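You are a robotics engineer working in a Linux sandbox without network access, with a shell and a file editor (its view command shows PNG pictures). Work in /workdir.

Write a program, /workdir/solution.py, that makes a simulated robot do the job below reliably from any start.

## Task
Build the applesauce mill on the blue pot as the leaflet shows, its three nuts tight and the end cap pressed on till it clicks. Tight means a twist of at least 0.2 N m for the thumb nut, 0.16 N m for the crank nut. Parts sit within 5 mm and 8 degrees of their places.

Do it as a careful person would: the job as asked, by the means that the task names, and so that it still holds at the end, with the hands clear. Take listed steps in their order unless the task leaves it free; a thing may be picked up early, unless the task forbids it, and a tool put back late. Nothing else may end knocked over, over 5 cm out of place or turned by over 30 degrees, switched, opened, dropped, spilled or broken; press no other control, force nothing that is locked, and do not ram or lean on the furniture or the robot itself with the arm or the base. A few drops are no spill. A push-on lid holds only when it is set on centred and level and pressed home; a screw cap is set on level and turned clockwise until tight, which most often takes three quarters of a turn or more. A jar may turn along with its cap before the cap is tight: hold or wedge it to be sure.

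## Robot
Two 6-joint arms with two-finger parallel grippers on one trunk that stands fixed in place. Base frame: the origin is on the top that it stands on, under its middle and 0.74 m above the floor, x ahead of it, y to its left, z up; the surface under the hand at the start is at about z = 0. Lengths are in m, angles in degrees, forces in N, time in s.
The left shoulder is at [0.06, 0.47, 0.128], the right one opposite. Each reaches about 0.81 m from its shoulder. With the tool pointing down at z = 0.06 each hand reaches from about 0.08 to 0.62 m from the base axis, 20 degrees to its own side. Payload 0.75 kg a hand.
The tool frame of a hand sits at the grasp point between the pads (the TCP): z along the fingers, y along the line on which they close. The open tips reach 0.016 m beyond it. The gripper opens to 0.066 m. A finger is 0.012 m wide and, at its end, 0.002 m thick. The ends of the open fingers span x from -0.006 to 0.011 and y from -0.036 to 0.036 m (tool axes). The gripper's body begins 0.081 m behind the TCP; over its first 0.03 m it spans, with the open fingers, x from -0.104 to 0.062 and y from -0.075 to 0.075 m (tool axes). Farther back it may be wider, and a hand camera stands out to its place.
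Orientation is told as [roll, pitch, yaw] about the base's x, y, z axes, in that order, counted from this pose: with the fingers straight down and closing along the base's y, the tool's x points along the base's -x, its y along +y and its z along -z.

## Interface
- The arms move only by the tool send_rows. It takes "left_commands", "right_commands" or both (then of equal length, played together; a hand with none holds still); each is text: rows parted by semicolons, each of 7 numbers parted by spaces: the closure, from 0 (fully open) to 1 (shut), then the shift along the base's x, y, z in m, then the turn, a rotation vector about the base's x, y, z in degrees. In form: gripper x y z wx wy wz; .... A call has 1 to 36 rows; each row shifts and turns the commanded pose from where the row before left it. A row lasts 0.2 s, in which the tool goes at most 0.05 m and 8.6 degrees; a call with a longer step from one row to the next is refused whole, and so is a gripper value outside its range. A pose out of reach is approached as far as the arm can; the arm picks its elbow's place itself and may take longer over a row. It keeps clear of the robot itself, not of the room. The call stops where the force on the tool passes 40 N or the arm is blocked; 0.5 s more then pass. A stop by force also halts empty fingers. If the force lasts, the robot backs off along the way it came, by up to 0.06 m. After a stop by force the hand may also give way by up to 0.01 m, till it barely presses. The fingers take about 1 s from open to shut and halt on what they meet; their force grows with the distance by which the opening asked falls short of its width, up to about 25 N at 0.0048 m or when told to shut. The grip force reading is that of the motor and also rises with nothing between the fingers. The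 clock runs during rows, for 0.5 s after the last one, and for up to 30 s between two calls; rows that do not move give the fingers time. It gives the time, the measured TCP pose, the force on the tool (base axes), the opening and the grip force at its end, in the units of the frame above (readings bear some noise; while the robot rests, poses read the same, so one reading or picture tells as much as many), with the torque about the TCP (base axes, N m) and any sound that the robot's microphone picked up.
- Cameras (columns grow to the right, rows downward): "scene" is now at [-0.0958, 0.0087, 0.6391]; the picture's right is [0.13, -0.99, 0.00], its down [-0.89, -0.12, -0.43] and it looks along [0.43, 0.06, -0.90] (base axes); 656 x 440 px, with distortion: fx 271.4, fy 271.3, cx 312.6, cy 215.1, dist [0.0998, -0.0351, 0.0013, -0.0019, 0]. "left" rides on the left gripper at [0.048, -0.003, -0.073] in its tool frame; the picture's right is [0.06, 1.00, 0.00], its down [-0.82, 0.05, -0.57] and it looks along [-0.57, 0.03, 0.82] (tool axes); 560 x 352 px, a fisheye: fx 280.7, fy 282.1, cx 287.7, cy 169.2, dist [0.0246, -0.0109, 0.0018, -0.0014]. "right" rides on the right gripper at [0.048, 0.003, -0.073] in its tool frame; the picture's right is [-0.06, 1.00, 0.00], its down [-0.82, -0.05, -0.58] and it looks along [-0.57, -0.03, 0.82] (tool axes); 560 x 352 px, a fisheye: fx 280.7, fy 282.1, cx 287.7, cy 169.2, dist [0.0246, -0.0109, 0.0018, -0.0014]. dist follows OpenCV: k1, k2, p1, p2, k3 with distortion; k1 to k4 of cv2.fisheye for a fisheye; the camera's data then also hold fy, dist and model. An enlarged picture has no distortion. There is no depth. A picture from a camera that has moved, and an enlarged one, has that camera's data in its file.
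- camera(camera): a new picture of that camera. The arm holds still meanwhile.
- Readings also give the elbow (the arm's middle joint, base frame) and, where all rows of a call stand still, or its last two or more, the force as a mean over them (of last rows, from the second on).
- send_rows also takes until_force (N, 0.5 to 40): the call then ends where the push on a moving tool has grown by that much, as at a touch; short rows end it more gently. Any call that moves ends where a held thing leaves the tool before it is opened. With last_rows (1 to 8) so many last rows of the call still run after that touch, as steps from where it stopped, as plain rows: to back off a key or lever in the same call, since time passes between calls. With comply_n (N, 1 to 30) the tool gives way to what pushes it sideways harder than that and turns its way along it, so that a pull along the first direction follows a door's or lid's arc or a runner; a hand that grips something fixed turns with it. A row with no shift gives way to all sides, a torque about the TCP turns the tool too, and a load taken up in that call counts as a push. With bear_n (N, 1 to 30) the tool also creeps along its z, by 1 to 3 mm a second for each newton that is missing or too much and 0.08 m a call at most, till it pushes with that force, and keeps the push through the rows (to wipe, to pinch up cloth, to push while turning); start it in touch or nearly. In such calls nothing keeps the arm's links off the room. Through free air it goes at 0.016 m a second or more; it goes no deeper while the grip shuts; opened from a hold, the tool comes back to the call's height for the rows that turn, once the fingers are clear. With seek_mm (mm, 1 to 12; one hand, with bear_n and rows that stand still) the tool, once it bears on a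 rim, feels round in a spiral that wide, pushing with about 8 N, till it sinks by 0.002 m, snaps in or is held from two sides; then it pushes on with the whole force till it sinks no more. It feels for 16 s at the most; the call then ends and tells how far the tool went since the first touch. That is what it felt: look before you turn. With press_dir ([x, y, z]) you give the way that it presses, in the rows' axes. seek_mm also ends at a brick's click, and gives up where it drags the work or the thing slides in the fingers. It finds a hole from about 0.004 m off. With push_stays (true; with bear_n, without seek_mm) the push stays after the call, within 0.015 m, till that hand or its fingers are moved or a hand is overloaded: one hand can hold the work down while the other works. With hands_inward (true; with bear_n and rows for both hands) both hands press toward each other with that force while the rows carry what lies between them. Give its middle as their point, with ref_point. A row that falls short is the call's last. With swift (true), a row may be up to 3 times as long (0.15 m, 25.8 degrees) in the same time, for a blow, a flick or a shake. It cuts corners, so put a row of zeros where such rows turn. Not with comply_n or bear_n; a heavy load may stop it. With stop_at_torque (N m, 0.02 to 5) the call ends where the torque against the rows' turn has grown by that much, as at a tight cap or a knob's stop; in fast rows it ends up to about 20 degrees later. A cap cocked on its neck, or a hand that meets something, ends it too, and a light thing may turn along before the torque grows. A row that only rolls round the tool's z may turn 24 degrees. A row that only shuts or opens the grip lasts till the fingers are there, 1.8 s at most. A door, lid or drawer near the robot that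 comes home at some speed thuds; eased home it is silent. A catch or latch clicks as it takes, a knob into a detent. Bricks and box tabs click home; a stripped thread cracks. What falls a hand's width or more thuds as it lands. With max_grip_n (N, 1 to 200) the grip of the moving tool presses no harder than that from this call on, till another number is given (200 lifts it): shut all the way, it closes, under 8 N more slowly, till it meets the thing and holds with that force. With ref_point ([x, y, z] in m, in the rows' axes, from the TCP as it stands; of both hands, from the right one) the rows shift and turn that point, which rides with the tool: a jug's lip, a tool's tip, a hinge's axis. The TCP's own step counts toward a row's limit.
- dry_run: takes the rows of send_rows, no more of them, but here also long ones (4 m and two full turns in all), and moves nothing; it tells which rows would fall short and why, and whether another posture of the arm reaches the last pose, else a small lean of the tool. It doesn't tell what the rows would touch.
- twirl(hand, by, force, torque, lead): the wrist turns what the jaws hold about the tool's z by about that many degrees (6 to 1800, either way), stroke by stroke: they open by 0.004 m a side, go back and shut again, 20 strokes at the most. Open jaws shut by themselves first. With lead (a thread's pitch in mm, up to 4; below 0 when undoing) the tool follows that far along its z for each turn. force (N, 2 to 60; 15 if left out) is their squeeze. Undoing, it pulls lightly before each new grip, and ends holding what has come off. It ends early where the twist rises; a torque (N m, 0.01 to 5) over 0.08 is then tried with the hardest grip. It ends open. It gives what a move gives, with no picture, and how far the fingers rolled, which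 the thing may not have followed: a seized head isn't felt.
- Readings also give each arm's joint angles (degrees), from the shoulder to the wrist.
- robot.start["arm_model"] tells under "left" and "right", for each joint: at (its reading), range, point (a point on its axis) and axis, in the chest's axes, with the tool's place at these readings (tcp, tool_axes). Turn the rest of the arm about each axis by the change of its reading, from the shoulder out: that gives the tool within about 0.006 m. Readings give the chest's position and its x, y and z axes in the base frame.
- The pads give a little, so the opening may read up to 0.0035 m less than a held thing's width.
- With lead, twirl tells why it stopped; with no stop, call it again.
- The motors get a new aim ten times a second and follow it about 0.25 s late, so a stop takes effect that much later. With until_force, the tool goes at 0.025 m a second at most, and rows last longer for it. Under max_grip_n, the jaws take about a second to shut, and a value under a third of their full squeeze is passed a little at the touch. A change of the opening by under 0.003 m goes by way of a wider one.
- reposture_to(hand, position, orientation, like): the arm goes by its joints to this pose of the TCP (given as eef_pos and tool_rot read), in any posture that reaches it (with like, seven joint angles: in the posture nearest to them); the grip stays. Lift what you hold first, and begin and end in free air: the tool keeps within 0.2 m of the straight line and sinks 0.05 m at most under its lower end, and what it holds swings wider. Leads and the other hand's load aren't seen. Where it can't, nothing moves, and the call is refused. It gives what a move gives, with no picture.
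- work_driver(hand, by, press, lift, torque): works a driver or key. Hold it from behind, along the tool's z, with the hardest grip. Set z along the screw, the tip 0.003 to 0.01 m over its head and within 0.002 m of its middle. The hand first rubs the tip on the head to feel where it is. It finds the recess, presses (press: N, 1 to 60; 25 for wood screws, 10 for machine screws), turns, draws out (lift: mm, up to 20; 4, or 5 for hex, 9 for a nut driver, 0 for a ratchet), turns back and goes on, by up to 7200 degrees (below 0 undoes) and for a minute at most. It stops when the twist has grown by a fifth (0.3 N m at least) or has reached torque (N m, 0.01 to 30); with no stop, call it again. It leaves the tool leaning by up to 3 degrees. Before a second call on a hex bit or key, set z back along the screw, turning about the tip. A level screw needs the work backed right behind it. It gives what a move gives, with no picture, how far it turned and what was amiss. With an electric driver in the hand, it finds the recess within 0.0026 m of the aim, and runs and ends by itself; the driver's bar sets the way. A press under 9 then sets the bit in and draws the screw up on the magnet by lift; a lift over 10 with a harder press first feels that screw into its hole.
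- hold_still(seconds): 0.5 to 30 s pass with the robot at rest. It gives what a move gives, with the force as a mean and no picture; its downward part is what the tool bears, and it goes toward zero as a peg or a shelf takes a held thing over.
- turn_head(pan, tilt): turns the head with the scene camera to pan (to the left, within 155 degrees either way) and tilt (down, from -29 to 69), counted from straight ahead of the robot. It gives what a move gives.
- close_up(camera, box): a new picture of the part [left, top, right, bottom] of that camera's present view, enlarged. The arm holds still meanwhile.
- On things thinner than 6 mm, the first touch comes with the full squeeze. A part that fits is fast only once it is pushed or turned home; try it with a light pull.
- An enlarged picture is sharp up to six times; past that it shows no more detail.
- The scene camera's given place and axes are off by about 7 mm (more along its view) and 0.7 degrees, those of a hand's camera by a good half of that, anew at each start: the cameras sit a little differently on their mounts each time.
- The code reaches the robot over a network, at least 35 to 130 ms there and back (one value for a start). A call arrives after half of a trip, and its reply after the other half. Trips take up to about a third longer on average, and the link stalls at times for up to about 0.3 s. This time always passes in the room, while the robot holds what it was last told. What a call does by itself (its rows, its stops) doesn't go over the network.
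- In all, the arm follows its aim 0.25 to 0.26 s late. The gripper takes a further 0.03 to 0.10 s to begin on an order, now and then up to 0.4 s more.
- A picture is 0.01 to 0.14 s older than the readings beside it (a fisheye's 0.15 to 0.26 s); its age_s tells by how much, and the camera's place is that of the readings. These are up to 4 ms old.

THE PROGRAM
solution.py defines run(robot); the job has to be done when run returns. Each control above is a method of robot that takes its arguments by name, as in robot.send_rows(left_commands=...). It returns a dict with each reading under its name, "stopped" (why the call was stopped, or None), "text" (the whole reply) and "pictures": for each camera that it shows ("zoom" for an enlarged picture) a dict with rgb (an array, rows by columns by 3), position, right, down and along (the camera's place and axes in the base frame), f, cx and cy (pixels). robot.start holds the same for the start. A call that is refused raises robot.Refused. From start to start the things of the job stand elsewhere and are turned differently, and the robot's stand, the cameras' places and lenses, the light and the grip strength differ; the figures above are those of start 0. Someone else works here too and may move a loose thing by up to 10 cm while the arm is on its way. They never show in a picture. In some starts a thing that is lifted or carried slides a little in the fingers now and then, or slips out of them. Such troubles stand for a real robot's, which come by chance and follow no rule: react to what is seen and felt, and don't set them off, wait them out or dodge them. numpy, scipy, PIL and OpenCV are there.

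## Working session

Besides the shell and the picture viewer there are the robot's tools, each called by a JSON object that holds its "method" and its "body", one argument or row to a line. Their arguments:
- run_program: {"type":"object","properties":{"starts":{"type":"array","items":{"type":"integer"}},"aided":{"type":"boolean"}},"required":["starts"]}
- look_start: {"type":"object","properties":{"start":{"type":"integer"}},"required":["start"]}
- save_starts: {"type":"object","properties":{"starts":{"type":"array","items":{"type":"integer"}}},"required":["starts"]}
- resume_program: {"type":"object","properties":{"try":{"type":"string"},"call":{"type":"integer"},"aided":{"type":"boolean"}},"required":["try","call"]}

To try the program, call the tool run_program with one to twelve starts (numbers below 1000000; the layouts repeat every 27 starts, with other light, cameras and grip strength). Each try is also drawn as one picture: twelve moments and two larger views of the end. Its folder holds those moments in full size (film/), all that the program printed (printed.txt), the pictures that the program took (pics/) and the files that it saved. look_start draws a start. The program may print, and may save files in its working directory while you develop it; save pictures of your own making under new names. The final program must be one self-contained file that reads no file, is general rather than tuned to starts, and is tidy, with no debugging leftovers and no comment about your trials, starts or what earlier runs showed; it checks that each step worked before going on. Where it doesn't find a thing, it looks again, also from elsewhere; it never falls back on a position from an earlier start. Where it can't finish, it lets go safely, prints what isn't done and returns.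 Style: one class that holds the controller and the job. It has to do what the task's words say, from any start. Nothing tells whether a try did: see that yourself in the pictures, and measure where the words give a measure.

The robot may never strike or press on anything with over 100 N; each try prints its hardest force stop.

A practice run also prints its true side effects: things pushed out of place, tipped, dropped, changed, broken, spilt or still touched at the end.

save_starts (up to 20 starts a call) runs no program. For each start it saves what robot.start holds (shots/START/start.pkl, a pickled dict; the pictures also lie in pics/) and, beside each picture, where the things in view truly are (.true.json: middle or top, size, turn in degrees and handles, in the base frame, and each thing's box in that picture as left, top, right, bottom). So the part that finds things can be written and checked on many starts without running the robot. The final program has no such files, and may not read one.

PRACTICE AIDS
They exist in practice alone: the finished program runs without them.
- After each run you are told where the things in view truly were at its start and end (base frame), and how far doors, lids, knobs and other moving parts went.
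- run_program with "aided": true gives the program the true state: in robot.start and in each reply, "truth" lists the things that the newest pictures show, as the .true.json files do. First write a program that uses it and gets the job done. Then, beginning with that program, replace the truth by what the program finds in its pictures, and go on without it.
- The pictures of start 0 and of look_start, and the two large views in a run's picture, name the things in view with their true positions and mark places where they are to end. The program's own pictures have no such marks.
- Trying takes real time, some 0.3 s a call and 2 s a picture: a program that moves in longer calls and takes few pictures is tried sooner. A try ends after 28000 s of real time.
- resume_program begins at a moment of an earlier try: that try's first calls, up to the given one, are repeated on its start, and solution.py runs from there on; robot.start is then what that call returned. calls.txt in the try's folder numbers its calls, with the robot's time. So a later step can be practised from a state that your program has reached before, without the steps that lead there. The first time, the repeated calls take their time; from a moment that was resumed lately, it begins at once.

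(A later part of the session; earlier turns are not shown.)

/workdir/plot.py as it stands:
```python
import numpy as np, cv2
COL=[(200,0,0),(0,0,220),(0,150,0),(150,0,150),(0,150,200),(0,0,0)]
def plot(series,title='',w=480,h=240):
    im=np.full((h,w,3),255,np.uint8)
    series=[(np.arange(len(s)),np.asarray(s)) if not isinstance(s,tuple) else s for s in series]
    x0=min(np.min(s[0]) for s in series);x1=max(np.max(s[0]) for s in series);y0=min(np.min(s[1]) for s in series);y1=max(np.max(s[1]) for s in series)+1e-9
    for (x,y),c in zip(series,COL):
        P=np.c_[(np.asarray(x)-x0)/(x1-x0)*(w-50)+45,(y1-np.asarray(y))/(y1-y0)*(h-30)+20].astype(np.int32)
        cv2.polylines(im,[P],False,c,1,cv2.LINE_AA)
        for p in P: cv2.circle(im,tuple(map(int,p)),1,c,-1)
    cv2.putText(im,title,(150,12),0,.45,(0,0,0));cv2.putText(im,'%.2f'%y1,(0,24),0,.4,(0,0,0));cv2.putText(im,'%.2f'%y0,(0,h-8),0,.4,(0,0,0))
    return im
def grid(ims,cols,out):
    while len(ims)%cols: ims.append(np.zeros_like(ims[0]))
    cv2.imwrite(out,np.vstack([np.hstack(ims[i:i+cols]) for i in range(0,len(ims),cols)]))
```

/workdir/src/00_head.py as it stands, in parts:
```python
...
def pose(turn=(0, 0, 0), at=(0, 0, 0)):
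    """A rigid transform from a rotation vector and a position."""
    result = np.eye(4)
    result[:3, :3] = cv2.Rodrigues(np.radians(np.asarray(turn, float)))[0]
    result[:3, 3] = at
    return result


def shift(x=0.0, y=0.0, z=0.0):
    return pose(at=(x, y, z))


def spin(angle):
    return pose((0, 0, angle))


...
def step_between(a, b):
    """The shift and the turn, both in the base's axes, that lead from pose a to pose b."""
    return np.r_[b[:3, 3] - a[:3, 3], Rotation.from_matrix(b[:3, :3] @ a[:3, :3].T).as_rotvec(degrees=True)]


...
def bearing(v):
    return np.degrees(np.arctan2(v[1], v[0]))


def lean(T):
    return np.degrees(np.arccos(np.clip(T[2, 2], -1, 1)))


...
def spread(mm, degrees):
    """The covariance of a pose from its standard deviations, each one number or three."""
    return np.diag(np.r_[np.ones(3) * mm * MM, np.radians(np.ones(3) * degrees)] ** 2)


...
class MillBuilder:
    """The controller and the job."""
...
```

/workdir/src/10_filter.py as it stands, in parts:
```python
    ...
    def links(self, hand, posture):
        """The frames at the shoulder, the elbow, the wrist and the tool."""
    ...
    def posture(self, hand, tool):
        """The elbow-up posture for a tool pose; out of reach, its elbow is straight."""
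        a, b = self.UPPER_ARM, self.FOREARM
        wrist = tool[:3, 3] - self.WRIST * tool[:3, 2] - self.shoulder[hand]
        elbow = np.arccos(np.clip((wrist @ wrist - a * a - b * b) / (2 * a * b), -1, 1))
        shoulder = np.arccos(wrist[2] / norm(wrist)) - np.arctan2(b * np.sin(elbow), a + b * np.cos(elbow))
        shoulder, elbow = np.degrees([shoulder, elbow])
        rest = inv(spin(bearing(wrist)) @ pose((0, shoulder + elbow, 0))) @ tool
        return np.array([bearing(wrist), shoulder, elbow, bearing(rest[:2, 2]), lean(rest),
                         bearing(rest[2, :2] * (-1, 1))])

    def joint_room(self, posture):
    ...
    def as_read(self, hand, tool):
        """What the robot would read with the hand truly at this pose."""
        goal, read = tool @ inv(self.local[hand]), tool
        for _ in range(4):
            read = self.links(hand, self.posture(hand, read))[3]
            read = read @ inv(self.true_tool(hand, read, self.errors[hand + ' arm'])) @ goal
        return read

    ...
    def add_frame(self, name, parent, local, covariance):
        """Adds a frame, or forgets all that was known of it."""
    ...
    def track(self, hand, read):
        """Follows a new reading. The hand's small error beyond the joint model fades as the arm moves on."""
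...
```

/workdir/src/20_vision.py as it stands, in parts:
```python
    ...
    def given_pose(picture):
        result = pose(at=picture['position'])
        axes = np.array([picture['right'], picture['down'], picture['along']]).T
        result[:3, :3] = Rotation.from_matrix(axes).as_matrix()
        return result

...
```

View /workdir/v/a.jpg

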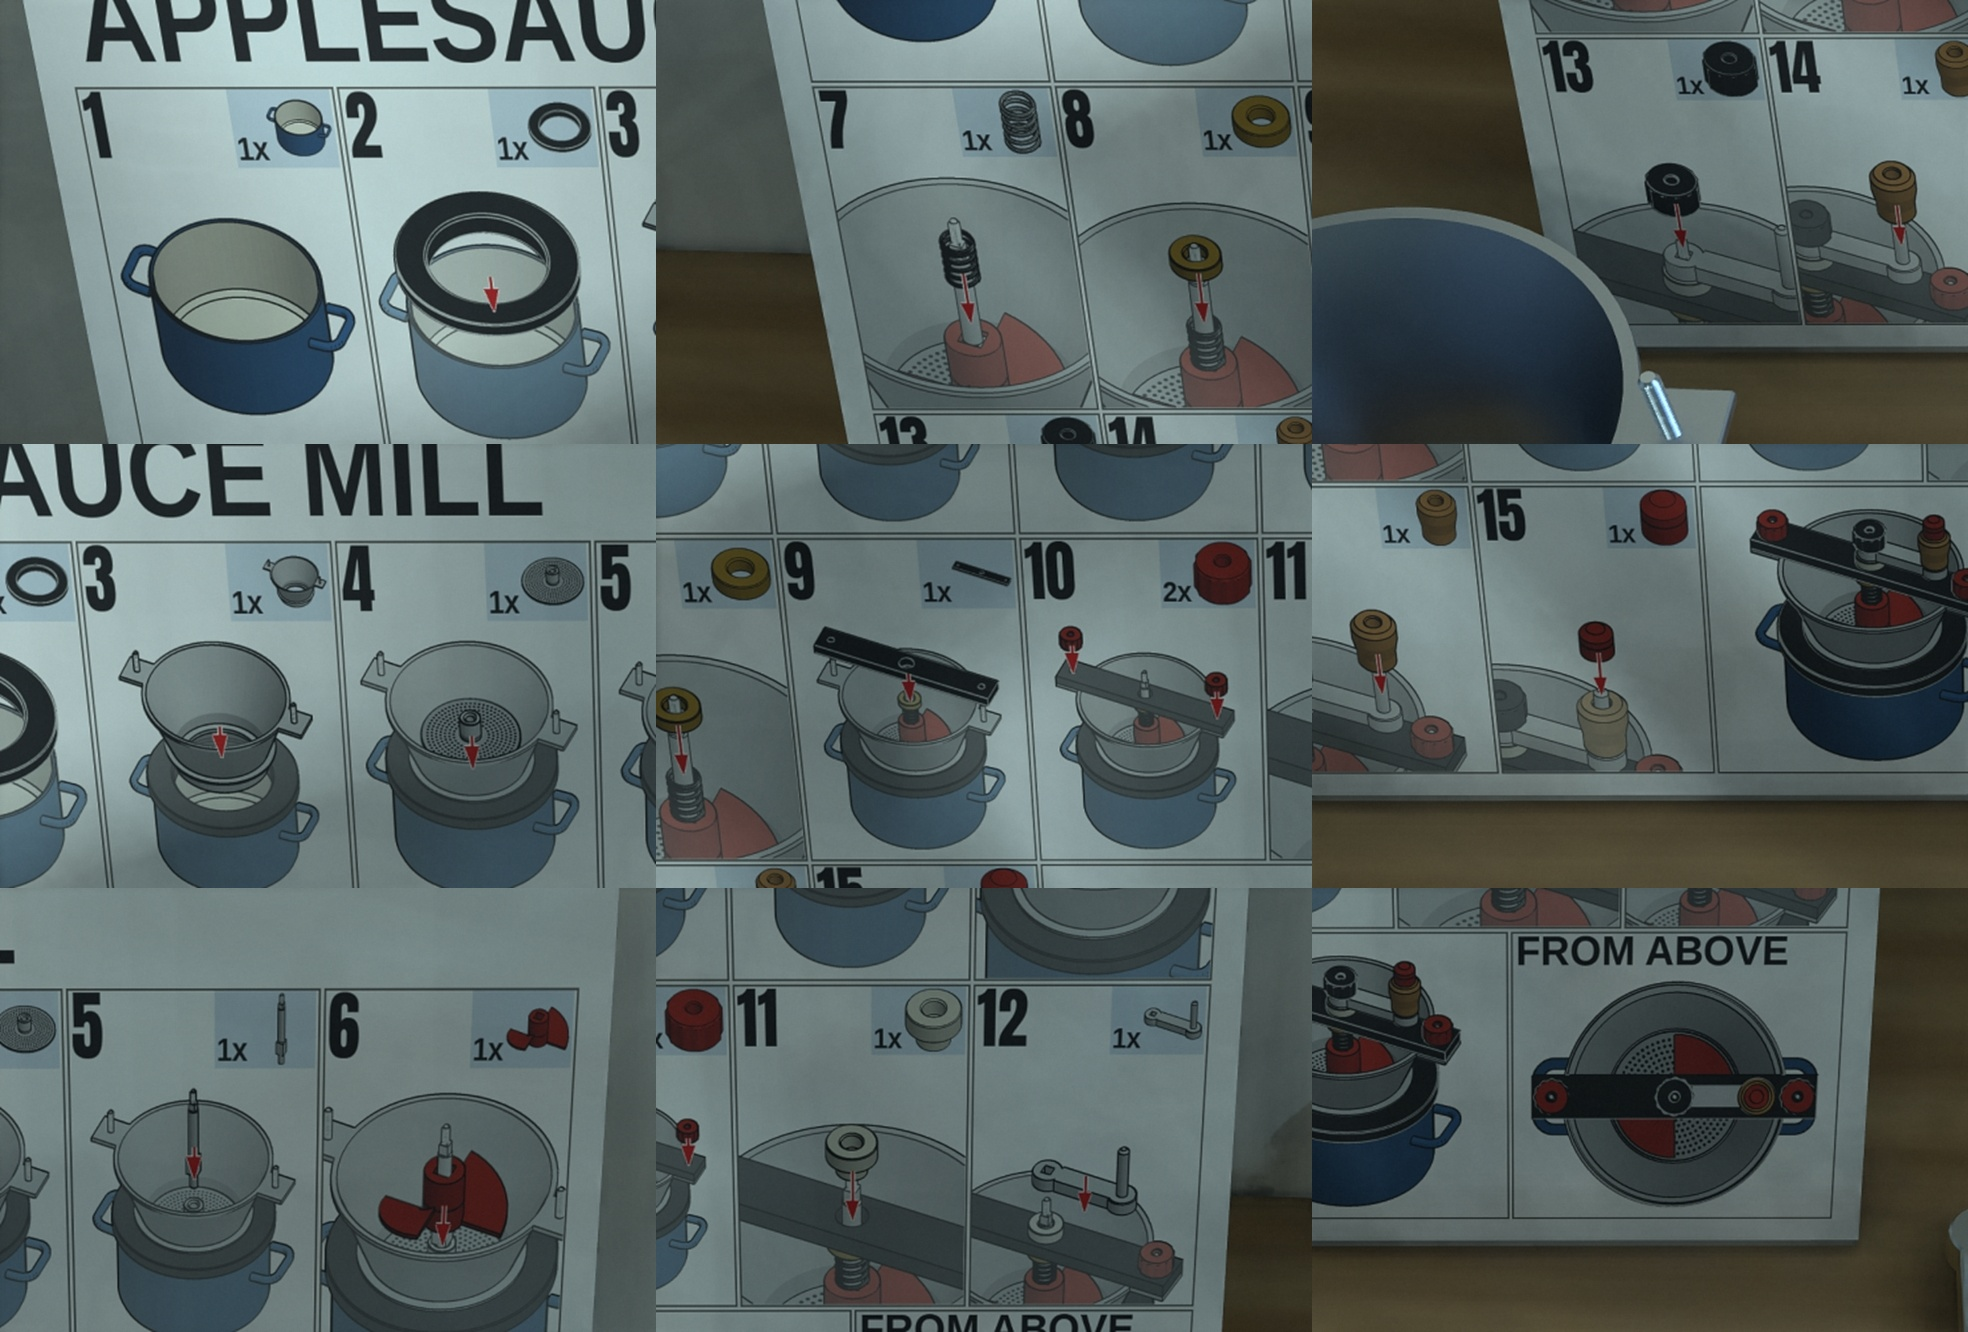

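```bash
cd /workdir && python3 -c "
import pickle,numpy as np
s=pickle.load(open('shots/3/start.pkl','rb'))
for k,v in s.items():
    if k not in('pictures','arm_model','text'): print(k,v)
print(s['arm_model'])
for k,p in s['pictures'].items(): print(k,{a:b for a,b in p.items() if a!='rgb'})
for i in range(0,40,5):
    s=pickle.load(open(f'shots/{i}/start.pkl','rb')); print(s['chest position'],s['chest axes'][0],s['arm_model']['left']['joints'][1]['point'] if 'joints' in s['arm_model']['left'] else '')
"; ls runs/009_start3; head -c 1500 runs/009_start3/calls.txt; cat par.json
```

```text
stopped None
time_s 0.0
left_eef_pos [0.3614, 0.2115, 0.2328]
left_tool_rot [0.4, 0.4, 0.0]
left_ft_force [-0.2, 0.0, -0.2]
left_ft_torque [0.01, -0.04, 0.0]
left_opening 0.066
left_gripper_force 0.0
left_joint angles [40.6, 7.8, 0.0, 79.3, 0.0, 93.6, 40.6]
left_elbow [0.1361, 0.405, 0.4171]
right_eef_pos [0.2737, -0.0977, 0.2772]
right_tool_rot [-0.7, 0.3, 0.1]
right_ft_force [0.3, -0.1, 0.5]
right_ft_torque [-0.02, 0.01, 0.01]
right_opening 0.066
right_gripper_force 0.0
right_joint angles [60.2, 16.4, 0.0, 58.5, 0.0, 105.8, 60.0]
right_elbow [0.131, -0.347, 0.3989]
chest position [0.0001, -0.0, 0.1281]
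chest axes [[1.0, 0.0, 0.0], [0.0, 1.0, 0.0], [0.0, 0.0, 1.0]]
head pan, tilt [-1.8, 66.0]
{'left': {'at': [40.63, 7.8, 0.0, 79.29, 0.01, 93.55, 40.57], 'range': [[-175.0, 175.0], [-104.0, 70.0], [0.0, 0.0], [2.0, 178.0], [-175.0, 175.0], [-105.0, 126.0], [-175.0, 175.0]], 'point': [[0.06, 0.47, -0.048], [0.06, 0.47, 0.0], [0.06, 0.47, 0.0], [0.1357, 0.4051, 0.2892], [0.2873, 0.275, 0.2993], [0.3631, 0.2099, 0.3044], [0.3622, 0.2107, 0.1997]], 'axis': [[0.0, 0.0, -1.0], [0.6512, 0.7589, 0.0], [0.0, 0.0, 0.0], [0.6512, 0.7589, 0.0], [-0.7579, 0.6504, -0.0508], [0.6512, 0.7589, -0.0002], [0.0086, -0.0072, 0.9999]], 'slides': [False, False, False, False, False, False, False], 'tcp': [0.3614, 0.2114, 0.1047], 'tool_axes': [[-1.0, 0.0003, 0.0078], [0.0003, 1.0, 0.0071], [-0.0078, 0.0072, -0.9999]]}, 'right': {'at': [60.17, 16.44, 0.0, 58.51, -0.01, 105.81, 60.03], 'range': [[-175.0, 175.0], [-104.0, 70.0], [0.0, 0.0], [2.0, 178.0], [-175.0, 175.0], [-105.0, 126.0], [-175.0, 175.0]], 'point': [[0.06, -0.47, -0.048], [0.06, -0.47, 0.0], [0.06, -0.47, 0.0], [0.1306, -0.3468, 0.2709], [0.2267, -0.1793, 0.3229], [0.2747, -0.0955, 0.3488], [0.2741, -0.0967, 0.2441]], 'axis': [[0.0, 0.0, 1.0], [-0.8675, 0.4974, 0.0], [0.0, 0.0, 0.0], [-0.8675, 0.4974, 0.0], [0.4804, 0.8378, 0.2597], [-0.8675, 0.4975, -0.0003], [-0.0063, -0.0115, -0.9999]], 'slides': [False, False, False, False, False, False, False], 'tcp': [0.2736, -0.0978, 0.1491], 'tool_axes': [[-1.0, -0.0015, 0.0056], [-0.0016, 0.9999, -0.0115], [-0.0055, -0.0115, -0.9999]]}}
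scene {'position': array([-0.0972, -0.0019,  0.6375]), 'right': array([-0.0308, -0.9995,  0.    ]), 'down': array([-0.913 ,  0.0281, -0.407 ]), 'along': array([ 0.4068, -0.0125, -0.9134]), 'f': 341.2, 'cx': 312.6, 'cy': 215.1, 'fy': 341.1, 'dist': array([ 0.0998, -0.0351,  0.0013, -0.0019,  0.    ]), 'model': 'radial', 'age_s': 0.046}
right {'position': array([ 0.23  , -0.0955,  0.3454]), 'right': array([ 0.0596,  0.9981, -0.013 ]), 'down': array([ 0.8202, -0.0415,  0.5706]), 'along': array([ 0.569 , -0.0448, -0.8212]), 'f': 280.7, 'cx': 287.7, 'cy': 169.2, 'fy': 282.1, 'dist': array([ 0.0246, -0.0109,  0.0018, -0.0014]), 'model': 'fisheye', 'age_s': 0.176}
left {'position': array([0.3143, 0.2081, 0.3055]), 'right': array([-0.0582,  0.9983,  0.007 ]), 'down': array([0.8217, 0.0439, 0.5682]), 'along': array([ 0.567 ,  0.0388, -0.8228]), 'f': 280.7, 'cx': 287.7, 'cy': 169.2, 'fy': 282.1, 'dist': array([ 0.0246, -0.0109,  0.0018, -0.0014]), 'model': 'fisheye', 'age_s': 0.208}
[0.0, 0.0001, 0.1281] [1.0, -0.0002, 0.0] 
[-0.0, 0.0001, 0.1281] [1.0, -0.0002, 0.0] 
[0.0, 0.0, 0.1281] [1.0, -0.0002, 0.0] 
[-0.0, -0.0, 0.1281] [1.0, 0.0, 0.0] 
[-0.0001, -0.0001, 0.1279] [1.0, -0.0002, 0.0] 
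[0.0, 0.0, 0.1279] [1.0, -0.0002, 0.0] 
[-0.0001, -0.0001, 0.1279] [1.0, -0.0002, 0.0] 
[-0.0004, 0.0, 0.128] [1.0, -0.0002, 0.0] 
calls.txt
film
film.png
log.pkl
pics
printed.txt
solution.py
1 5.4 s send_rows
2 6.5 s turn_head
3 6.5 s camera
4 6.6 s close_up
5 6.7 s close_up
6 6.7 s close_up
7 6.7 s close_up
8 6.8 s close_up
9 6.8 s close_up
10 6.9 s close_up
11 7.0 s close_up
12 7.0 s close_up
13 7.0 s close_up
14 7.1 s close_up
15 7.1 s close_up
16 7.2 s close_up
17 7.2 s close_up
18 7.3 s close_up
19 7.3 s close_up
20 12.1 s send_rows
21 12.2 s close_up
22 12.2 s close_up
23 15.4 s send_rows
24 15.5 s close_up
25 15.5 s close_up
26 20.5 s send_rows
27 20.6 s close_up
28 20.6 s close_up
29 25.8 s send_rows
30 25.9 s close_up
31 25.9 s close_up
32 29.6 s send_rows
33 29.6 s close_up
34 29.6 s close_up
35 33.5 s send_rows
36 33.5 s close_up
37 33.5 s close_up
38 38.0 s send_rows
39 38.0 s close_up
40 38.0 s close_up
41 41.1 s send_rows
42 41.1 s close_up
43 41.1 s close_up
44 44.4 s send_rows
45 44.4 s close_up
46 44.5 s close_up
47 46.6 s send_rows
48 46.7 s close_up
49 46.7 s close_up
50 49.7 s send_rows
51 49.7 s close_up
52 49.8 s close_up
53 52.3 s send_rows
54 52.4 s close_up
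55 52.4 s close_up
56 56.0 s send_rows
57 58.9 s send_rows
58 59.0 s close_up
59 59.0 s close_up
60 63.2 s send_rows
61 63.2 s close_up
62 63.3 s close_up
{"enamel pot": [73.50658867304588, 79.32657262433956, 10.113551530464047, 68.97704771414946, 5.269381949862423, 6.00678895783344, 79.23344298521624, 100.0990386603912, 23.021044167674738, 63.890405343777715, 3.880849759858914], "pot collar": [53.86356054291904, 7.260343436884511, 16.760266460897107, 53.76520018357955, 82.4736755771137], "mill bowl": [40.92851648418674, 59.0850267418408, 9.407182906324726, 49.10422812188866, 8.09224256026662, 75.48463318413327, 74.79774555346177, 48.93085582673025, 0.1420844934357326, 90.35155893223045, 15.789661098562718, 74.92794140082687, 79.15964528305699, 95.8453620270889], "sieve disc": [2.427220134458669, 9.928971275119368, 6.155900210395725, 4.408651831514425, 19.540026094837255], "spindle": [35.77728727801211, 5.041190528048764, 89.26311705782182, 3.361451887169761, 97.27928871810096, 3.0236410806730296, 109.2122016831571, 2.322395374396664], "sweep paddle": [14.437439498344132, 6.076097433977392, 2.8673128403872443, 19.717599680583966, 45.443791298889074], "spring": [7.528176389740781], "thrust washer": [5.7624361635693795, 6.433341407520245, 5.972953087058636, 0.50616717847086], "bridge bar": [90.2757956031807, 3.572820762125021, 8.328448028495796], "bearing bush": [5.3213373891632205, 6.103909671989583, 17.161885765872537, 0.5008865455238828, 7.596026855676646, 9.627229486233018], "crank": [-29.281104685534263, 31.245690552818143, 9.348011092084485, 7.7359907234954495, 8.81940473202252, 3.738155642177309, 3.9569989041616696, 11.062219067860198, 1.9945480118861967, 47.80594577301232, 8.663380439169908], "wooden grip": [4.583973143221159, 11.392931127984454, 8.818981049548455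, 13.597543377894917, 19.83167587418192, 27.952222450932005, 11.066563621291895, 5.468923179531833], "thumb nut": [3.277941566723119, 12.136521041892424, 12.435525956729515], "crank nut": [3.180426620075687, 13.07704868466566, 13.150254277478851], "end cap": [13.183763603544886, 8.769869408066013, 7.646648704733771]}
```

```bash
cd /workdir && python3 - <<'E'
import re
s=open('src/00_head.py').read()
s+='''    # About how far each joint's aim has to lead before friction lets the joint follow.
    PLAY = np.array([0.15, 0.7, 0.15, 0.12, 0.12, 0.12])

    def __init__(self, robot):
        start = robot.start
        self.robot, self.random = robot, np.random.default_rng(0)
        self.parent, self.local, self.slot, self.errors, self.cov = {}, {}, {}, {}, np.zeros((0, 0))
        self.lens = {word + ' camera': picture for word, picture in start['pictures'].items()}
        self.shoulder = {h: np.add(start['chest position'], start['arm_model'][h]['point'][1]) for h in self.HANDS}
        self.read = {h: self.reading(start, h) for h in self.HANDS}
        self.aim = {h: self.posture(h, self.read[h]) for h in self.HANDS}
        self.droop = {h: np.zeros(6) for h in self.HANDS}
        self.closure = {h: 0.0 for h in self.HANDS}
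        self.opening = {h: start[h + '_opening'] for h in self.HANDS}
        self.given_mount = {h: inv(self.read[h]) @ self.given_pose(start['pictures'][h]) for h in self.HANDS}
        for hand in self.HANDS:
            self.errors[hand + ' arm'] = np.zeros(9)
            self.add_frame(hand + ' arm', None, self.read[hand], np.diag(np.radians([1.5] * 6 + [0.5] * 3) ** 2))
            self.add_frame(hand, hand + ' arm', np.eye(4), spread(0.8, 0.2))
            self.add_frame(hand + ' camera', hand, self.given_mount[hand], spread(5, 0.4))

'''
open('src/00_head.py','w').write(s)
s=open('src/10_filter.py').read()
s=s.replace('''        return np.array([bearing(wrist), shoulder, elbow, bearing(rest[:2, 2]), lean(rest),
                         bearing(rest[2, :2] * (-1, 1))])
''','''        side = 1 if rest[0, 2] >= 0 else -1
        return np.array([bearing(wrist), shoulder, elbow, bearing(side * rest[:2, 2]), side * lean(rest),
                         bearing(side * rest[2, :2] * (-1, 1))])
''')
open('src/10_filter.py','w').write(s)
E
cat > src/30_motion.py <<'E'

    # ---- Motion ----

    @staticmethod
    def reading(reply, hand):
        turn = Rotation.from_euler('xyz', reply[hand + '_tool_rot'], degrees=True).as_rotvec(degrees=True)
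        return pose(turn, reply[hand + '_eef_pos']) @ pose((0, 180, 0))

    def note(self, reply):
        for hand in self.HANDS:
            self.track(hand, self.reading(reply, hand))
            self.opening[hand] = reply[hand + '_opening']
        return reply

    def lead(self, hand):
        """How far each joint's aim is ahead of the joint; beyond the joint's play, this tells of a contact."""
        return self.aim[hand] - self.droop[hand] - self.posture(hand, self.read[hand])

    def send(self, hand, aims, rest=2, **options):
        """Leads the arm's aim through these postures, in rows of a permitted length."""
        steps = []
        for a, b in zip([self.aim[hand], *aims], aims):
            for count in itertools.count(1):
                tools = [self.links(hand, posture)[3] for posture in np.linspace(a, b, count + 1)]
                pieces = [step_between(*pair) for pair in zip(tools, tools[1:])]
                if all(norm(piece[:3]) < 0.045 and norm(piece[3:]) < 8.4 for piece in pieces):
                    break
            steps += pieces
            self.aim[hand] = b
        rows = [' '.join(f'{v:.5f}' for v in (self.closure[hand], *step)) for step in steps + [np.zeros(6)] * rest]
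        for first in range(0, len(rows), 36):
            reply = self.note(self.robot.send_rows(**{hand + '_commands': ';'.join(rows[first:first + 36])}, **options))
            if reply['stopped']:
                self.aim[hand] = self.posture(hand, self.read[hand]) + self.droop[hand]
                break
        return reply

    def follow(self, hand, tools, free=True, **options):
        """Takes the hand through these true poses, leading each joint by its play. Free moves teach the droop."""
        last, lead, aims = self.posture(hand, self.read[hand]), self.lead(hand), []
        for tool in tools:
            posture = self.posture(hand, self.as_read(hand, tool))
            lead = np.clip(lead + 4 * (posture - last), -self.PLAY, self.PLAY)
            aims.append(posture + self.droop[hand] + lead)
            last = posture
        reply = self.send(hand, aims, **options)
        if free:
            self.droop[hand] += self.lead(hand) - np.clip(self.lead(hand), -self.PLAY, self.PLAY)
        return reply
E
cat > build.sh <<'E'
#!/bin/sh
cd /workdir && cat src/*.py > mill.py && python3 -c "import mill"
E
chmod +x build.sh && ./build.sh && cat > solution.py <<'E'
import sys,pickle; sys.path.insert(0,'/workdir')
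from mill import *
def run(robot):
    m=MillBuilder(robot); rg=np.random.default_rng(1); log=[]
    D=pose((0,180,0))
    m.follow('right',[shift(.22,-.62,.3)@spin(-45)@D])
    h='left'
    def rec(tag,T,r):
        log.append(dict(tag=tag,goal=m.posture(h,T),aim=m.aim[h].copy(),read=m.posture(h,m.read[h]),droop=m.droop[h].copy(),err=step_between(T,m.read[h]),q=r['left_joint angles'],f=r['left_ft_force'],t=r['time_s']))
    for i in range(9):
        T=shift(rg.uniform(.2,.35),rg.uniform(.08,.16),rg.uniform(.16,.22))@spin(rg.uniform(-120,20))@D
        for k in range(5):
            rec(k,T,m.follow(h,[T]))
        rec('still',T,m.send(h,[],rest=3))
        P=[shift(z=-.003*j)@T for j in range(1,5)]
        rec('down',P[-1],m.follow(h,P,free=False))
        P=[shift(z=-.012-.003*j)@T for j in range(1,5)]
        rec('down',P[-1],m.follow(h,P,free=False))
    pickle.dump(log,open('log.pkl','wb'))
E
```

```text
(no output)
```

{"method": "run_program", "body": {
  "starts": [0,1,3,4],
  "aided": true
}}

```text
start 0: the program ran to its end; ended at 111 s after 73 calls; force stops 0; side effects: none; picture: runs/010_start0/film.png
truly, at the start (base frame, m): enamel pot middle [0.288, 0.088, 0.04], turned -85.0 degrees; pot collar middle [0.254, -0.149, 0.009], turned -99.0 degrees; mill bowl middle [0.393, 0.345, 0.051], turned -90.0 degrees; sieve disc middle [0.119, 0.228, 0.011], turned -102.0 degrees; spindle middle [0.499, -0.271, 0.06], turned -70.0 degrees; sweep paddle middle [0.22, -0.306, 0.02], turned 174.0 degrees; spring middle [0.376, -0.388, 0.012], turned -32.0 degrees; thrust washer middle [0.446, 0.136, 0.004], turned 20.0 degrees; bridge bar middle [0.404, -0.179, 0.005], turned -94.0 degrees; bearing bush middle [0.259, 0.26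, 0.009], turned -37.0 degrees; crank middle [0.551, -0.185, 0.025], turned -1.0 degrees; wooden grip middle [0.097, -0.111, 0.016], turned -53.0 degrees; thumb nut middle [0.272, 0.418, 0.007], turned 120.0 degrees; thumb nut middle [0.449, 0.072, 0.007], turned 147.0 degrees; crank nut middle [0.444, -0.431, 0.008], turned 45.0 degrees; end cap middle [0.339, -0.321, 0.008], turned 94.0 degrees
truly, at the end (base frame, m): enamel pot middle [0.288, 0.088, 0.04], turned -85.0 degrees; pot collar middle [0.254, -0.149, 0.009], turned -99.0 degrees; mill bowl middle [0.393, 0.345, 0.051], turned -90.0 degrees; sieve disc middle [0.119, 0.228, 0.011], turned -102.0 degrees; spindle middle [0.499, -0.271, 0.06], turned -70.0 degrees; sweep paddle middle [0.22, -0.306, 0.02], turned 174.0 degrees; spring middle [0.376, -0.388, 0.012], turned -32.0 degrees; thrust washer middle [0.446, 0.136, 0.004], turned 20.0 degrees; bridge bar middle [0.404, -0.179, 0.005], turned -94.0 degrees; bearing bush middle [0.259, 0.26, 0.009], turned -37.0 degrees; crank middle [0.551, -0.185, 0.025], turned -1.0 degrees; wooden grip middle [0.097, -0.111, 0.016], turned -53.0 degrees; thumb nut middle [0.272, 0.418, 0.007], turned 120.0 degrees; thumb nut middle [0.449, 0.072, 0.007], turned 147.0 degrees; crank nut middle [0.444, -0.431, 0.008], turned 45.0 degrees; end cap middle [0.339, -0.321, 0.008], turned 94.0 degrees

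start 1: the program ran to its end; ended at 111 s after 73 calls; force stops 0; side effects: none; picture: runs/010_start1/film.png
truly, at the start (base frame, m): enamel pot middle [0.291, 0.126, 0.04], turned -89.0 degrees; pot collar middle [0.272, -0.102, 0.009], turned -94.0 degrees; mill bowl middle [0.381, 0.364, 0.051], turned -90.0 degrees; sieve disc middle [0.227, 0.315, 0.011], turned -79.0 degrees; spindle middle [0.417, -0.282, 0.06], turned -100.0 degrees; sweep paddle middle [0.232, -0.271, 0.02], turned 121.0 degrees; spring middle [0.354, -0.226, 0.012], turned 2.0 degrees; thrust washer middle [0.101, 0.342, 0.004], turned -151.0 degrees; bridge bar middle [0.558, -0.174, 0.005], turned 0.0 degrees; bearing bush middle [0.191, 0.402, 0.009], turned 162.0 degrees; crank middle [0.465, -0.109, 0.025], turned 0.0 degrees; wooden grip middle [0.047, -0.192, 0.016], turned 3.0 degrees; thumb nut middle [0.09, 0.147, 0.007], turned -8.0 degrees; thumb nut middle [0.414, 0.162, 0.007], turned 143.0 degrees; crank nut middle [0.434, -0.373, 0.008], turned -68.0 degrees; end cap middle [0.108, -0.077, 0.008], turned -160.0 degrees
truly, at the end (base frame, m): enamel pot middle [0.291, 0.126, 0.04], turned -89.0 degrees; pot collar middle [0.272, -0.102, 0.009], turned -94.0 degrees; mill bowl middle [0.381, 0.364, 0.051], turned -90.0 degrees; sieve disc middle [0.227, 0.315, 0.011], turned -79.0 degrees; spindle middle [0.417, -0.282, 0.06], turned -100.0 degrees; sweep paddle middle [0.232, -0.271, 0.02], turned 121.0 degrees; spring middle [0.354, -0.226, 0.012], turned 2.0 degrees; thrust washer middle [0.101, 0.342, 0.004], turned -151.0 degrees; bridge bar middle [0.558, -0.174, 0.005], turned 0.0 degrees; bearing bush middle [0.191, 0.402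, 0.009], turned 162.0 degrees; crank middle [0.465, -0.109, 0.025], turned 0.0 degrees; wooden grip middle [0.047, -0.192, 0.016], turned 3.0 degrees; thumb nut middle [0.09, 0.147, 0.007], turned -8.0 degrees; thumb nut middle [0.414, 0.162, 0.007], turned 143.0 degrees; crank nut middle [0.434, -0.373, 0.008], turned -68.0 degrees; end cap middle [0.108, -0.077, 0.008], turned -160.0 degrees

start 3: the program ran to its end; ended at 110 s after 73 calls; force stops 0; side effects: none; picture: runs/010_start3/film.png
truly, at the start (base frame, m): enamel pot middle [0.273, 0.091, 0.04], turned -4.0 degrees; pot collar middle [0.225, -0.13, 0.009], turned -105.0 degrees; mill bowl middle [0.393, 0.345, 0.051], turned -90.0 degrees; sieve disc middle [0.236, 0.275, 0.011], turned -84.0 degrees; spindle middle [0.425, -0.322, 0.06], turned -77.0 degrees; sweep paddle middle [0.116, -0.337, 0.02], turned 101.0 degrees; spring middle [0.423, -0.427, 0.012], turned -89.0 degrees; thrust washer middle [0.169, 0.375, 0.004], turned 0.0 degrees; bridge bar middle [0.377, -0.13, 0.005], turned -95.0 degrees; bearing bush middle [0.099, 0.137, 0.009], turned 104.0 degrees; crank middle [0.458, -0.115, 0.025], turned -87.0 degrees; wooden grip middle [0.212, -0.273, 0.016], turned 78.0 degrees; thumb nut middle [0.263, 0.421, 0.007], turned 151.0 degrees; thumb nut middle [0.232, 0.364, 0.007], turned 172.0 degrees; crank nut middle [0.496, -0.223, 0.008], turned -119.0 degrees; end cap middle [0.417, -0.386, 0.008], turned -46.0 degrees
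truly, at the end (base frame, m): enamel pot middle [0.273, 0.091, 0.04], turned -4.0 degrees; pot collar middle [0.225, -0.13, 0.009], turned -105.0 degrees; mill bowl middle [0.393, 0.345, 0.051], turned -90.0 degrees; sieve disc middle [0.236, 0.275, 0.011], turned -84.0 degrees; spindle middle [0.425, -0.322, 0.06], turned -77.0 degrees; sweep paddle middle [0.116, -0.337, 0.02], turned 101.0 degrees; spring middle [0.423, -0.427, 0.012], turned -89.0 degrees; thrust washer middle [0.169, 0.375, 0.004], turned 0.0 degrees; bridge bar middle [0.377, -0.13, 0.005], turned -95.0 degrees; bearing bush middle [0.099, 0.137, 0.009], turned 104.0 degrees; crank middle [0.458, -0.115, 0.025], turned -87.0 degrees; wooden grip middle [0.212, -0.273, 0.016], turned 78.0 degrees; thumb nut middle [0.263, 0.421, 0.007], turned 151.0 degrees; thumb nut middle [0.232, 0.364, 0.007], turned 172.0 degrees; crank nut middle [0.496, -0.223, 0.008], turned -119.0 degrees; end cap middle [0.417, -0.386, 0.008], turned -46.0 degrees

start 4: the program ran to its end; ended at 114 s after 73 calls; force stops 0; side effects: none; picture: runs/010_start4/film.png
truly, at the start (base frame, m): enamel pot middle [0.294, 0.085, 0.04], turned -90.0 degrees; pot collar middle [0.275, -0.144, 0.009], turned -85.0 degrees; mill bowl middle [0.393, 0.345, 0.051], turned -90.0 degrees; sieve disc middle [0.229, 0.302, 0.011], turned 153.0 degrees; spindle middle [0.382, -0.337, 0.06], turned -66.0 degrees; sweep paddle middle [0.271, -0.323, 0.02], turned -8.0 degrees; spring middle [0.515, -0.321, 0.012], turned 120.0 degrees; thrust washer middle [0.25, 0.451, 0.004], turned -41.0 degrees; bridge bar middle [0.413, -0.168, 0.005], turned -90.0 degrees; bearing bush middle [0.026, 0.285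, 0.009], turned 13.0 degrees; crank middle [0.421, -0.003, 0.025], turned 105.0 degrees; wooden grip middle [0.03, -0.128, 0.016], turned 145.0 degrees; thumb nut middle [0.122, 0.02, 0.007], turned 129.0 degrees; thumb nut middle [0.415, 0.198, 0.007], turned 109.0 degrees; crank nut middle [0.534, -0.196, 0.008], turned -43.0 degrees; end cap middle [0.127, -0.161, 0.008], turned -127.0 degrees
truly, at the end (base frame, m): enamel pot middle [0.294, 0.085, 0.04], turned -90.0 degrees; pot collar middle [0.275, -0.144, 0.009], turned -85.0 degrees; mill bowl middle [0.393, 0.345, 0.051], turned -90.0 degrees; sieve disc middle [0.229, 0.302, 0.011], turned 153.0 degrees; spindle middle [0.382, -0.337, 0.06], turned -66.0 degrees; sweep paddle middle [0.271, -0.323, 0.02], turned -8.0 degrees; spring middle [0.515, -0.321, 0.012], turned 120.0 degrees; thrust washer middle [0.25, 0.451, 0.004], turned -41.0 degrees; bridge bar middle [0.413, -0.168, 0.005], turned -90.0 degrees; bearing bush middle [0.026, 0.285, 0.009], turned 13.0 degrees; crank middle [0.421, -0.003, 0.025], turned 105.0 degrees; wooden grip middle [0.03, -0.128, 0.016], turned 145.0 degrees; thumb nut middle [0.122, 0.02, 0.007], turned 129.0 degrees; thumb nut middle [0.415, 0.198, 0.007], turned 109.0 degrees; crank nut middle [0.534, -0.196, 0.008], turned -43.0 degrees; end cap middle [0.127, -0.161, 0.008], turned -127.0 degrees
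```

```bash
cd /workdir && cat > an1.py <<'E'
import pickle,sys,glob,numpy as np
np.set_printoptions(precision=2,suppress=True,linewidth=200)
for f in sorted(glob.glob(f'runs/{sys.argv[1]}_*/log.pkl')):
    L=pickle.load(open(f,'rb')); print(f)
    for tag in (0,1,2,3,4,'still','down'):
        E=np.array([l['err'] for l in L if l['tag']==tag]); E[:,:3]*=1000
        Q=np.array([l['read']-l['goal'] for l in L if l['tag']==tag])
        print('  ',tag,np.sqrt((E**2).mean(0)),np.sqrt((Q**2).mean(0)))
for l in L[16:32]: print(l['tag'],'err',l['read']-l['goal'],'lead',l['aim']-l['read'],'droop',l['droop'])
E
python3 an1.py 010
```

```text
runs/010_start0/log.pkl
   0 [1.28 1.16 2.86 0.27 1.1  0.2 ] [0.49 0.64 0.73 0.88 0.78 0.44]
   1 [0.85 1.38 1.8  0.26 0.15 0.32] [0.14 0.31 0.41 0.17 0.26 0.32]
   2 [0.56 0.84 1.62 0.22 0.16 0.21] [0.07 0.25 0.25 0.13 0.27 0.26]
   3 [0.63 0.47 1.33 0.17 0.15 0.18] [0.09 0.18 0.21 0.12 0.18 0.21]
   4 [0.69 0.69 1.   0.2  0.19 0.18] [0.12 0.16 0.2  0.12 0.2  0.22]
   still [0.65 0.66 0.91 0.18 0.19 0.19] [0.14 0.16 0.19 0.15 0.19 0.24]
   down [0.77 0.73 2.88 0.24 0.21 0.14] [0.06 0.28 0.38 0.11 0.27 0.15]
runs/010_start1/log.pkl
   0 [1.75 0.99 3.17 0.62 0.71 0.19] [0.49 0.4  0.51 0.81 0.34 0.52]
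   1 [0.96 1.15 1.66 0.23 0.2  0.18] [0.15 0.2  0.3  0.21 0.19 0.22]
   2 [0.76 0.67 1.19 0.17 0.2  0.2 ] [0.1  0.21 0.22 0.22 0.17 0.2 ]
   3 [0.65 0.56 0.97 0.15 0.17 0.17] [0.09 0.18 0.2  0.14 0.14 0.19]
   4 [0.36 0.69 1.21 0.26 0.12 0.2 ] [0.08 0.17 0.17 0.19 0.13 0.21]
   still [0.31 0.63 1.26 0.25 0.11 0.2 ] [0.07 0.16 0.15 0.17 0.11 0.21]
   down [0.71 0.88 3.04 0.43 0.27 0.17] [0.09 0.3  0.31 0.14 0.21 0.19]
runs/010_start3/log.pkl
   0 [1.07 1.4  3.04 0.48 0.93 0.21] [0.5  0.43 0.44 0.89 0.56 0.58]
   1 [1.05 0.97 1.57 0.22 0.21 0.3 ] [0.18 0.12 0.39 0.21 0.29 0.34]
   2 [0.68 0.47 1.2  0.16 0.15 0.17] [0.1  0.16 0.29 0.09 0.24 0.19]
   3 [0.65 0.6  1.27 0.14 0.19 0.11] [0.07 0.17 0.2  0.11 0.22 0.12]
   4 [0.55 0.69 1.28 0.16 0.19 0.1 ] [0.07 0.16 0.16 0.13 0.21 0.14]
   still [0.5  0.65 1.26 0.15 0.19 0.1 ] [0.06 0.15 0.18 0.13 0.21 0.12]
   down [0.69 1.17 3.08 0.35 0.18 0.12] [0.08 0.23 0.43 0.14 0.29 0.12]
runs/010_start4/log.pkl
   0 [1.88 1.04 3.44 0.5  1.05 0.21] [0.53 0.5  0.8  0.98 0.65 0.63]
   1 [1.26 0.79 1.28 0.3  0.24 0.25] [0.2  0.18 0.32 0.25 0.23 0.4 ]
   2 [0.64 1.1  1.04 0.2  0.23 0.23] [0.14 0.2  0.32 0.17 0.24 0.28]
   3 [0.78 0.99 0.81 0.16 0.22 0.12] [0.13 0.15 0.29 0.21 0.18 0.2 ]
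   4 [0.81 0.56 1.31 0.21 0.17 0.09] [0.1  0.16 0.26 0.16 0.22 0.13]
   still [0.69 0.66 1.36 0.2  0.17 0.12] [0.1  0.13 0.25 0.17 0.18 0.18]
   down [1.08 1.45 2.93 0.43 0.27 0.2 ] [0.14 0.25 0.43 0.12 0.19 0.3 ]
0 err [-0.48 -0.13  1.48  0.25 -0.76 -0.63] lead [ 0.33  0.76 -1.04  0.46  0.34  0.11] droop [ 0.18  0.06 -0.89  0.58  0.22 -0.01]
1 err [ 0.06  0.04 -0.17  0.25 -0.01 -0.09] lead [ 0.27  0.72 -0.87  0.22  0.35  0.2 ] droop [ 0.18  0.06 -0.89  0.34  0.23  0.08]
2 err [ 0.1   0.17 -0.39 -0.05  0.41  0.14] lead [-0.06  0.39 -0.35  0.27 -0.06  0.06] droop [ 0.09  0.06 -0.5   0.34  0.06  0.08]
3 err [ 0.06  0.21 -0.49  0.12  0.21  0.1 ] lead [-0.12 -0.53  0.14  0.33 -0.26 -0.14] droop [ 0.03  0.06 -0.01  0.34 -0.14 -0.02]
4 err [ 0.06  0.21 -0.49  0.12  0.21  0.1 ] lead [-0.17 -0.86  0.63  0.09 -0.47 -0.24] droop [-0.02 -0.16  0.48  0.21 -0.35 -0.12]
still err [ 0.06  0.16 -0.38  0.12  0.14  0.1 ] lead [-0.18 -0.81  0.52  0.09 -0.41 -0.25] droop [-0.02 -0.16  0.48  0.21 -0.35 -0.12]
down err [-0.11  0.15  0.39  0.14 -0.3  -0.07] lead [-0.06 -0.99  0.24 -0.05 -0.18 -0.17] droop [-0.02 -0.16  0.48  0.21 -0.35 -0.12]
down err [ 0.06  0.11  0.13 -0.1  -0.26  0.1 ] lead [ 0.07 -0.7   0.5   0.19 -0.21 -0.11] droop [-0.02 -0.16  0.48  0.21 -0.35 -0.12]
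0 err [-0.    0.47  0.33 -0.25 -0.11 -0.17] lead [ 0.13 -1.32  0.3   0.58 -0.36  0.17] droop [-0.02 -0.62  0.45  0.46 -0.35  0.05]
1 err [ 0.14 -0.14  0.35 -0.01 -0.11  0.33] lead [-0.01 -1.18 -0.05  0.59 -0.12 -0.16] droop [-0.02 -0.62  0.1   0.47 -0.24 -0.04]
2 err [ 0.17 -0.16  0.3  -0.02  0.26  0.36] lead [-0.34 -0.46 -0.35  0.61 -0.38 -0.52] droop [-0.19 -0.62 -0.2   0.49 -0.26 -0.4 ]
3 err [ 0.13 -0.15  0.21 -0.01  0.04  0.32] lead [-0.47  0.22 -0.56  0.61 -0.42 -0.84] droop [-0.32 -0.48 -0.41  0.49 -0.3  -0.72]
4 err [ 0.11 -0.19 -0.18 -0.08 -0.03 -0.09] lead [-0.58  0.42 -0.38  0.69 -0.39 -0.75] droop [-0.43 -0.28 -0.41  0.57 -0.3  -0.72]
still err [-0.02 -0.14 -0.27 -0.08  0.   -0.22] lead [-0.45  0.37 -0.29  0.69 -0.42 -0.62] droop [-0.43 -0.28 -0.41  0.57 -0.3  -0.72]
down err [-0.11 -0.15 -0.95  0.17  0.11 -0.35] lead [-0.25  0.57  0.69  0.52 -0.53 -0.25] droop [-0.43 -0.28 -0.41  0.57 -0.3  -0.72]
down err [-0.15 -0.27 -0.71  0.16  0.08 -0.4 ] lead [-0.13  0.69  0.45  0.29 -0.5  -0.21] droop [-0.43 -0.28 -0.41  0.57 -0.3  -0.72]
```

```bash
cd /workdir && cat > an2.py <<'E'
import pickle,sys,glob,numpy as np
from plot import *
np.set_printoptions(precision=2,suppress=True,linewidth=200)
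ims=[]
for f in sorted(glob.glob(f'runs/{sys.argv[1]}_*/log.pkl'))[:2]:
    L=pickle.load(open(f,'rb'))[:48]
    for j in range(6):
        ims.append(plot([[l['read'][j]-l['goal'][j] for l in L],[l['aim'][j]-l['goal'][j] for l in L],[0*l['t'] for l in L]],f'{f[5:15]} j{j}',w=620,h=230))
grid(ims,3,'v/a.png')
for l in L[8:24]: print(l['tag'],l['q'],l['read'],l['t'])
E
python3 an2.py 010
```

```text
0 [61.9, 8.7, 0.0, 82.9, 0.9, 88.5, -1.2] [-61.8   19.97  71.65  -0.9   88.5    1.12] 17.6
1 [62.4, 8.7, 0.0, 82.9, 0.3, 88.5, -0.5] [-62.38  19.94  71.69  -0.3   88.48   0.53] 18.8
2 [62.5, 8.7, 0.0, 83.0, -0.4, 88.6, 0.0] [-62.4   19.91  71.8    0.4   88.49  -0.01] 19.9
3 [62.3, 8.4, 0.0, 83.0, 0.1, 89.0, -0.7] [-62.28  19.65  71.71  -0.1   89.04   0.72] 21.1
4 [62.3, 8.3, 0.0, 83.0, -0.1, 88.8, -0.7] [-62.29  19.51  71.83   0.1   88.77   0.71] 22.4
still [62.3, 8.3, 0.0, 83.0, -0.1, 88.8, -0.7] [-62.29  19.51  71.79   0.1   88.8    0.71] 23.6
down [62.3, 8.2, 0.0, 84.9, 0.0, 86.8, -0.3] [-62.29  19.43  73.74  -0.    86.73   0.31] 25.4
down [62.3, 8.2, 0.0, 87.1, 0.0, 84.3, -0.3] [-62.33  19.47  75.86  -0.    84.27   0.17] 27.1
0 [60.4, 16.6, 0.0, 71.6, -0.2, 91.1, 15.5] [-60.37  27.86  60.32   0.21  91.05 -15.57] 28.8
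1 [60.2, 17.8, 0.0, 70.4, -0.2, 92.1, 15.8] [-60.18  28.99  59.16   0.14  92.1  -15.78] 29.9
2 [60.1, 17.8, 0.0, 70.3, 0.0, 92.1, 15.6] [-60.02  28.96  59.19   0.04  92.07 -15.62] 31.1
3 [60.0, 17.8, 0.0, 70.3, 0.3, 92.0, 15.2] [-60.    28.97  59.13  -0.32  91.92 -15.21] 32.3
4 [60.1, 17.8, 0.0, 70.4, 0.3, 92.0, 15.2] [-60.01  28.97  59.15  -0.22  91.92 -15.22] 33.5
still [60.1, 17.7, 0.0, 70.4, 0.3, 92.0, 15.2] [-60.02  28.94  59.21  -0.22  91.89 -15.22] 34.7
down [60.3, 17.7, 0.0, 73.6, -0.3, 89.0, 15.5] [-60.31  28.93  62.37   0.36  88.89 -15.52] 36.5
down [60.3, 17.7, 0.0, 75.8, -0.2, 86.8, 15.7] [-60.32  28.91  64.51   0.26  86.75 -15.74] 38.3
```

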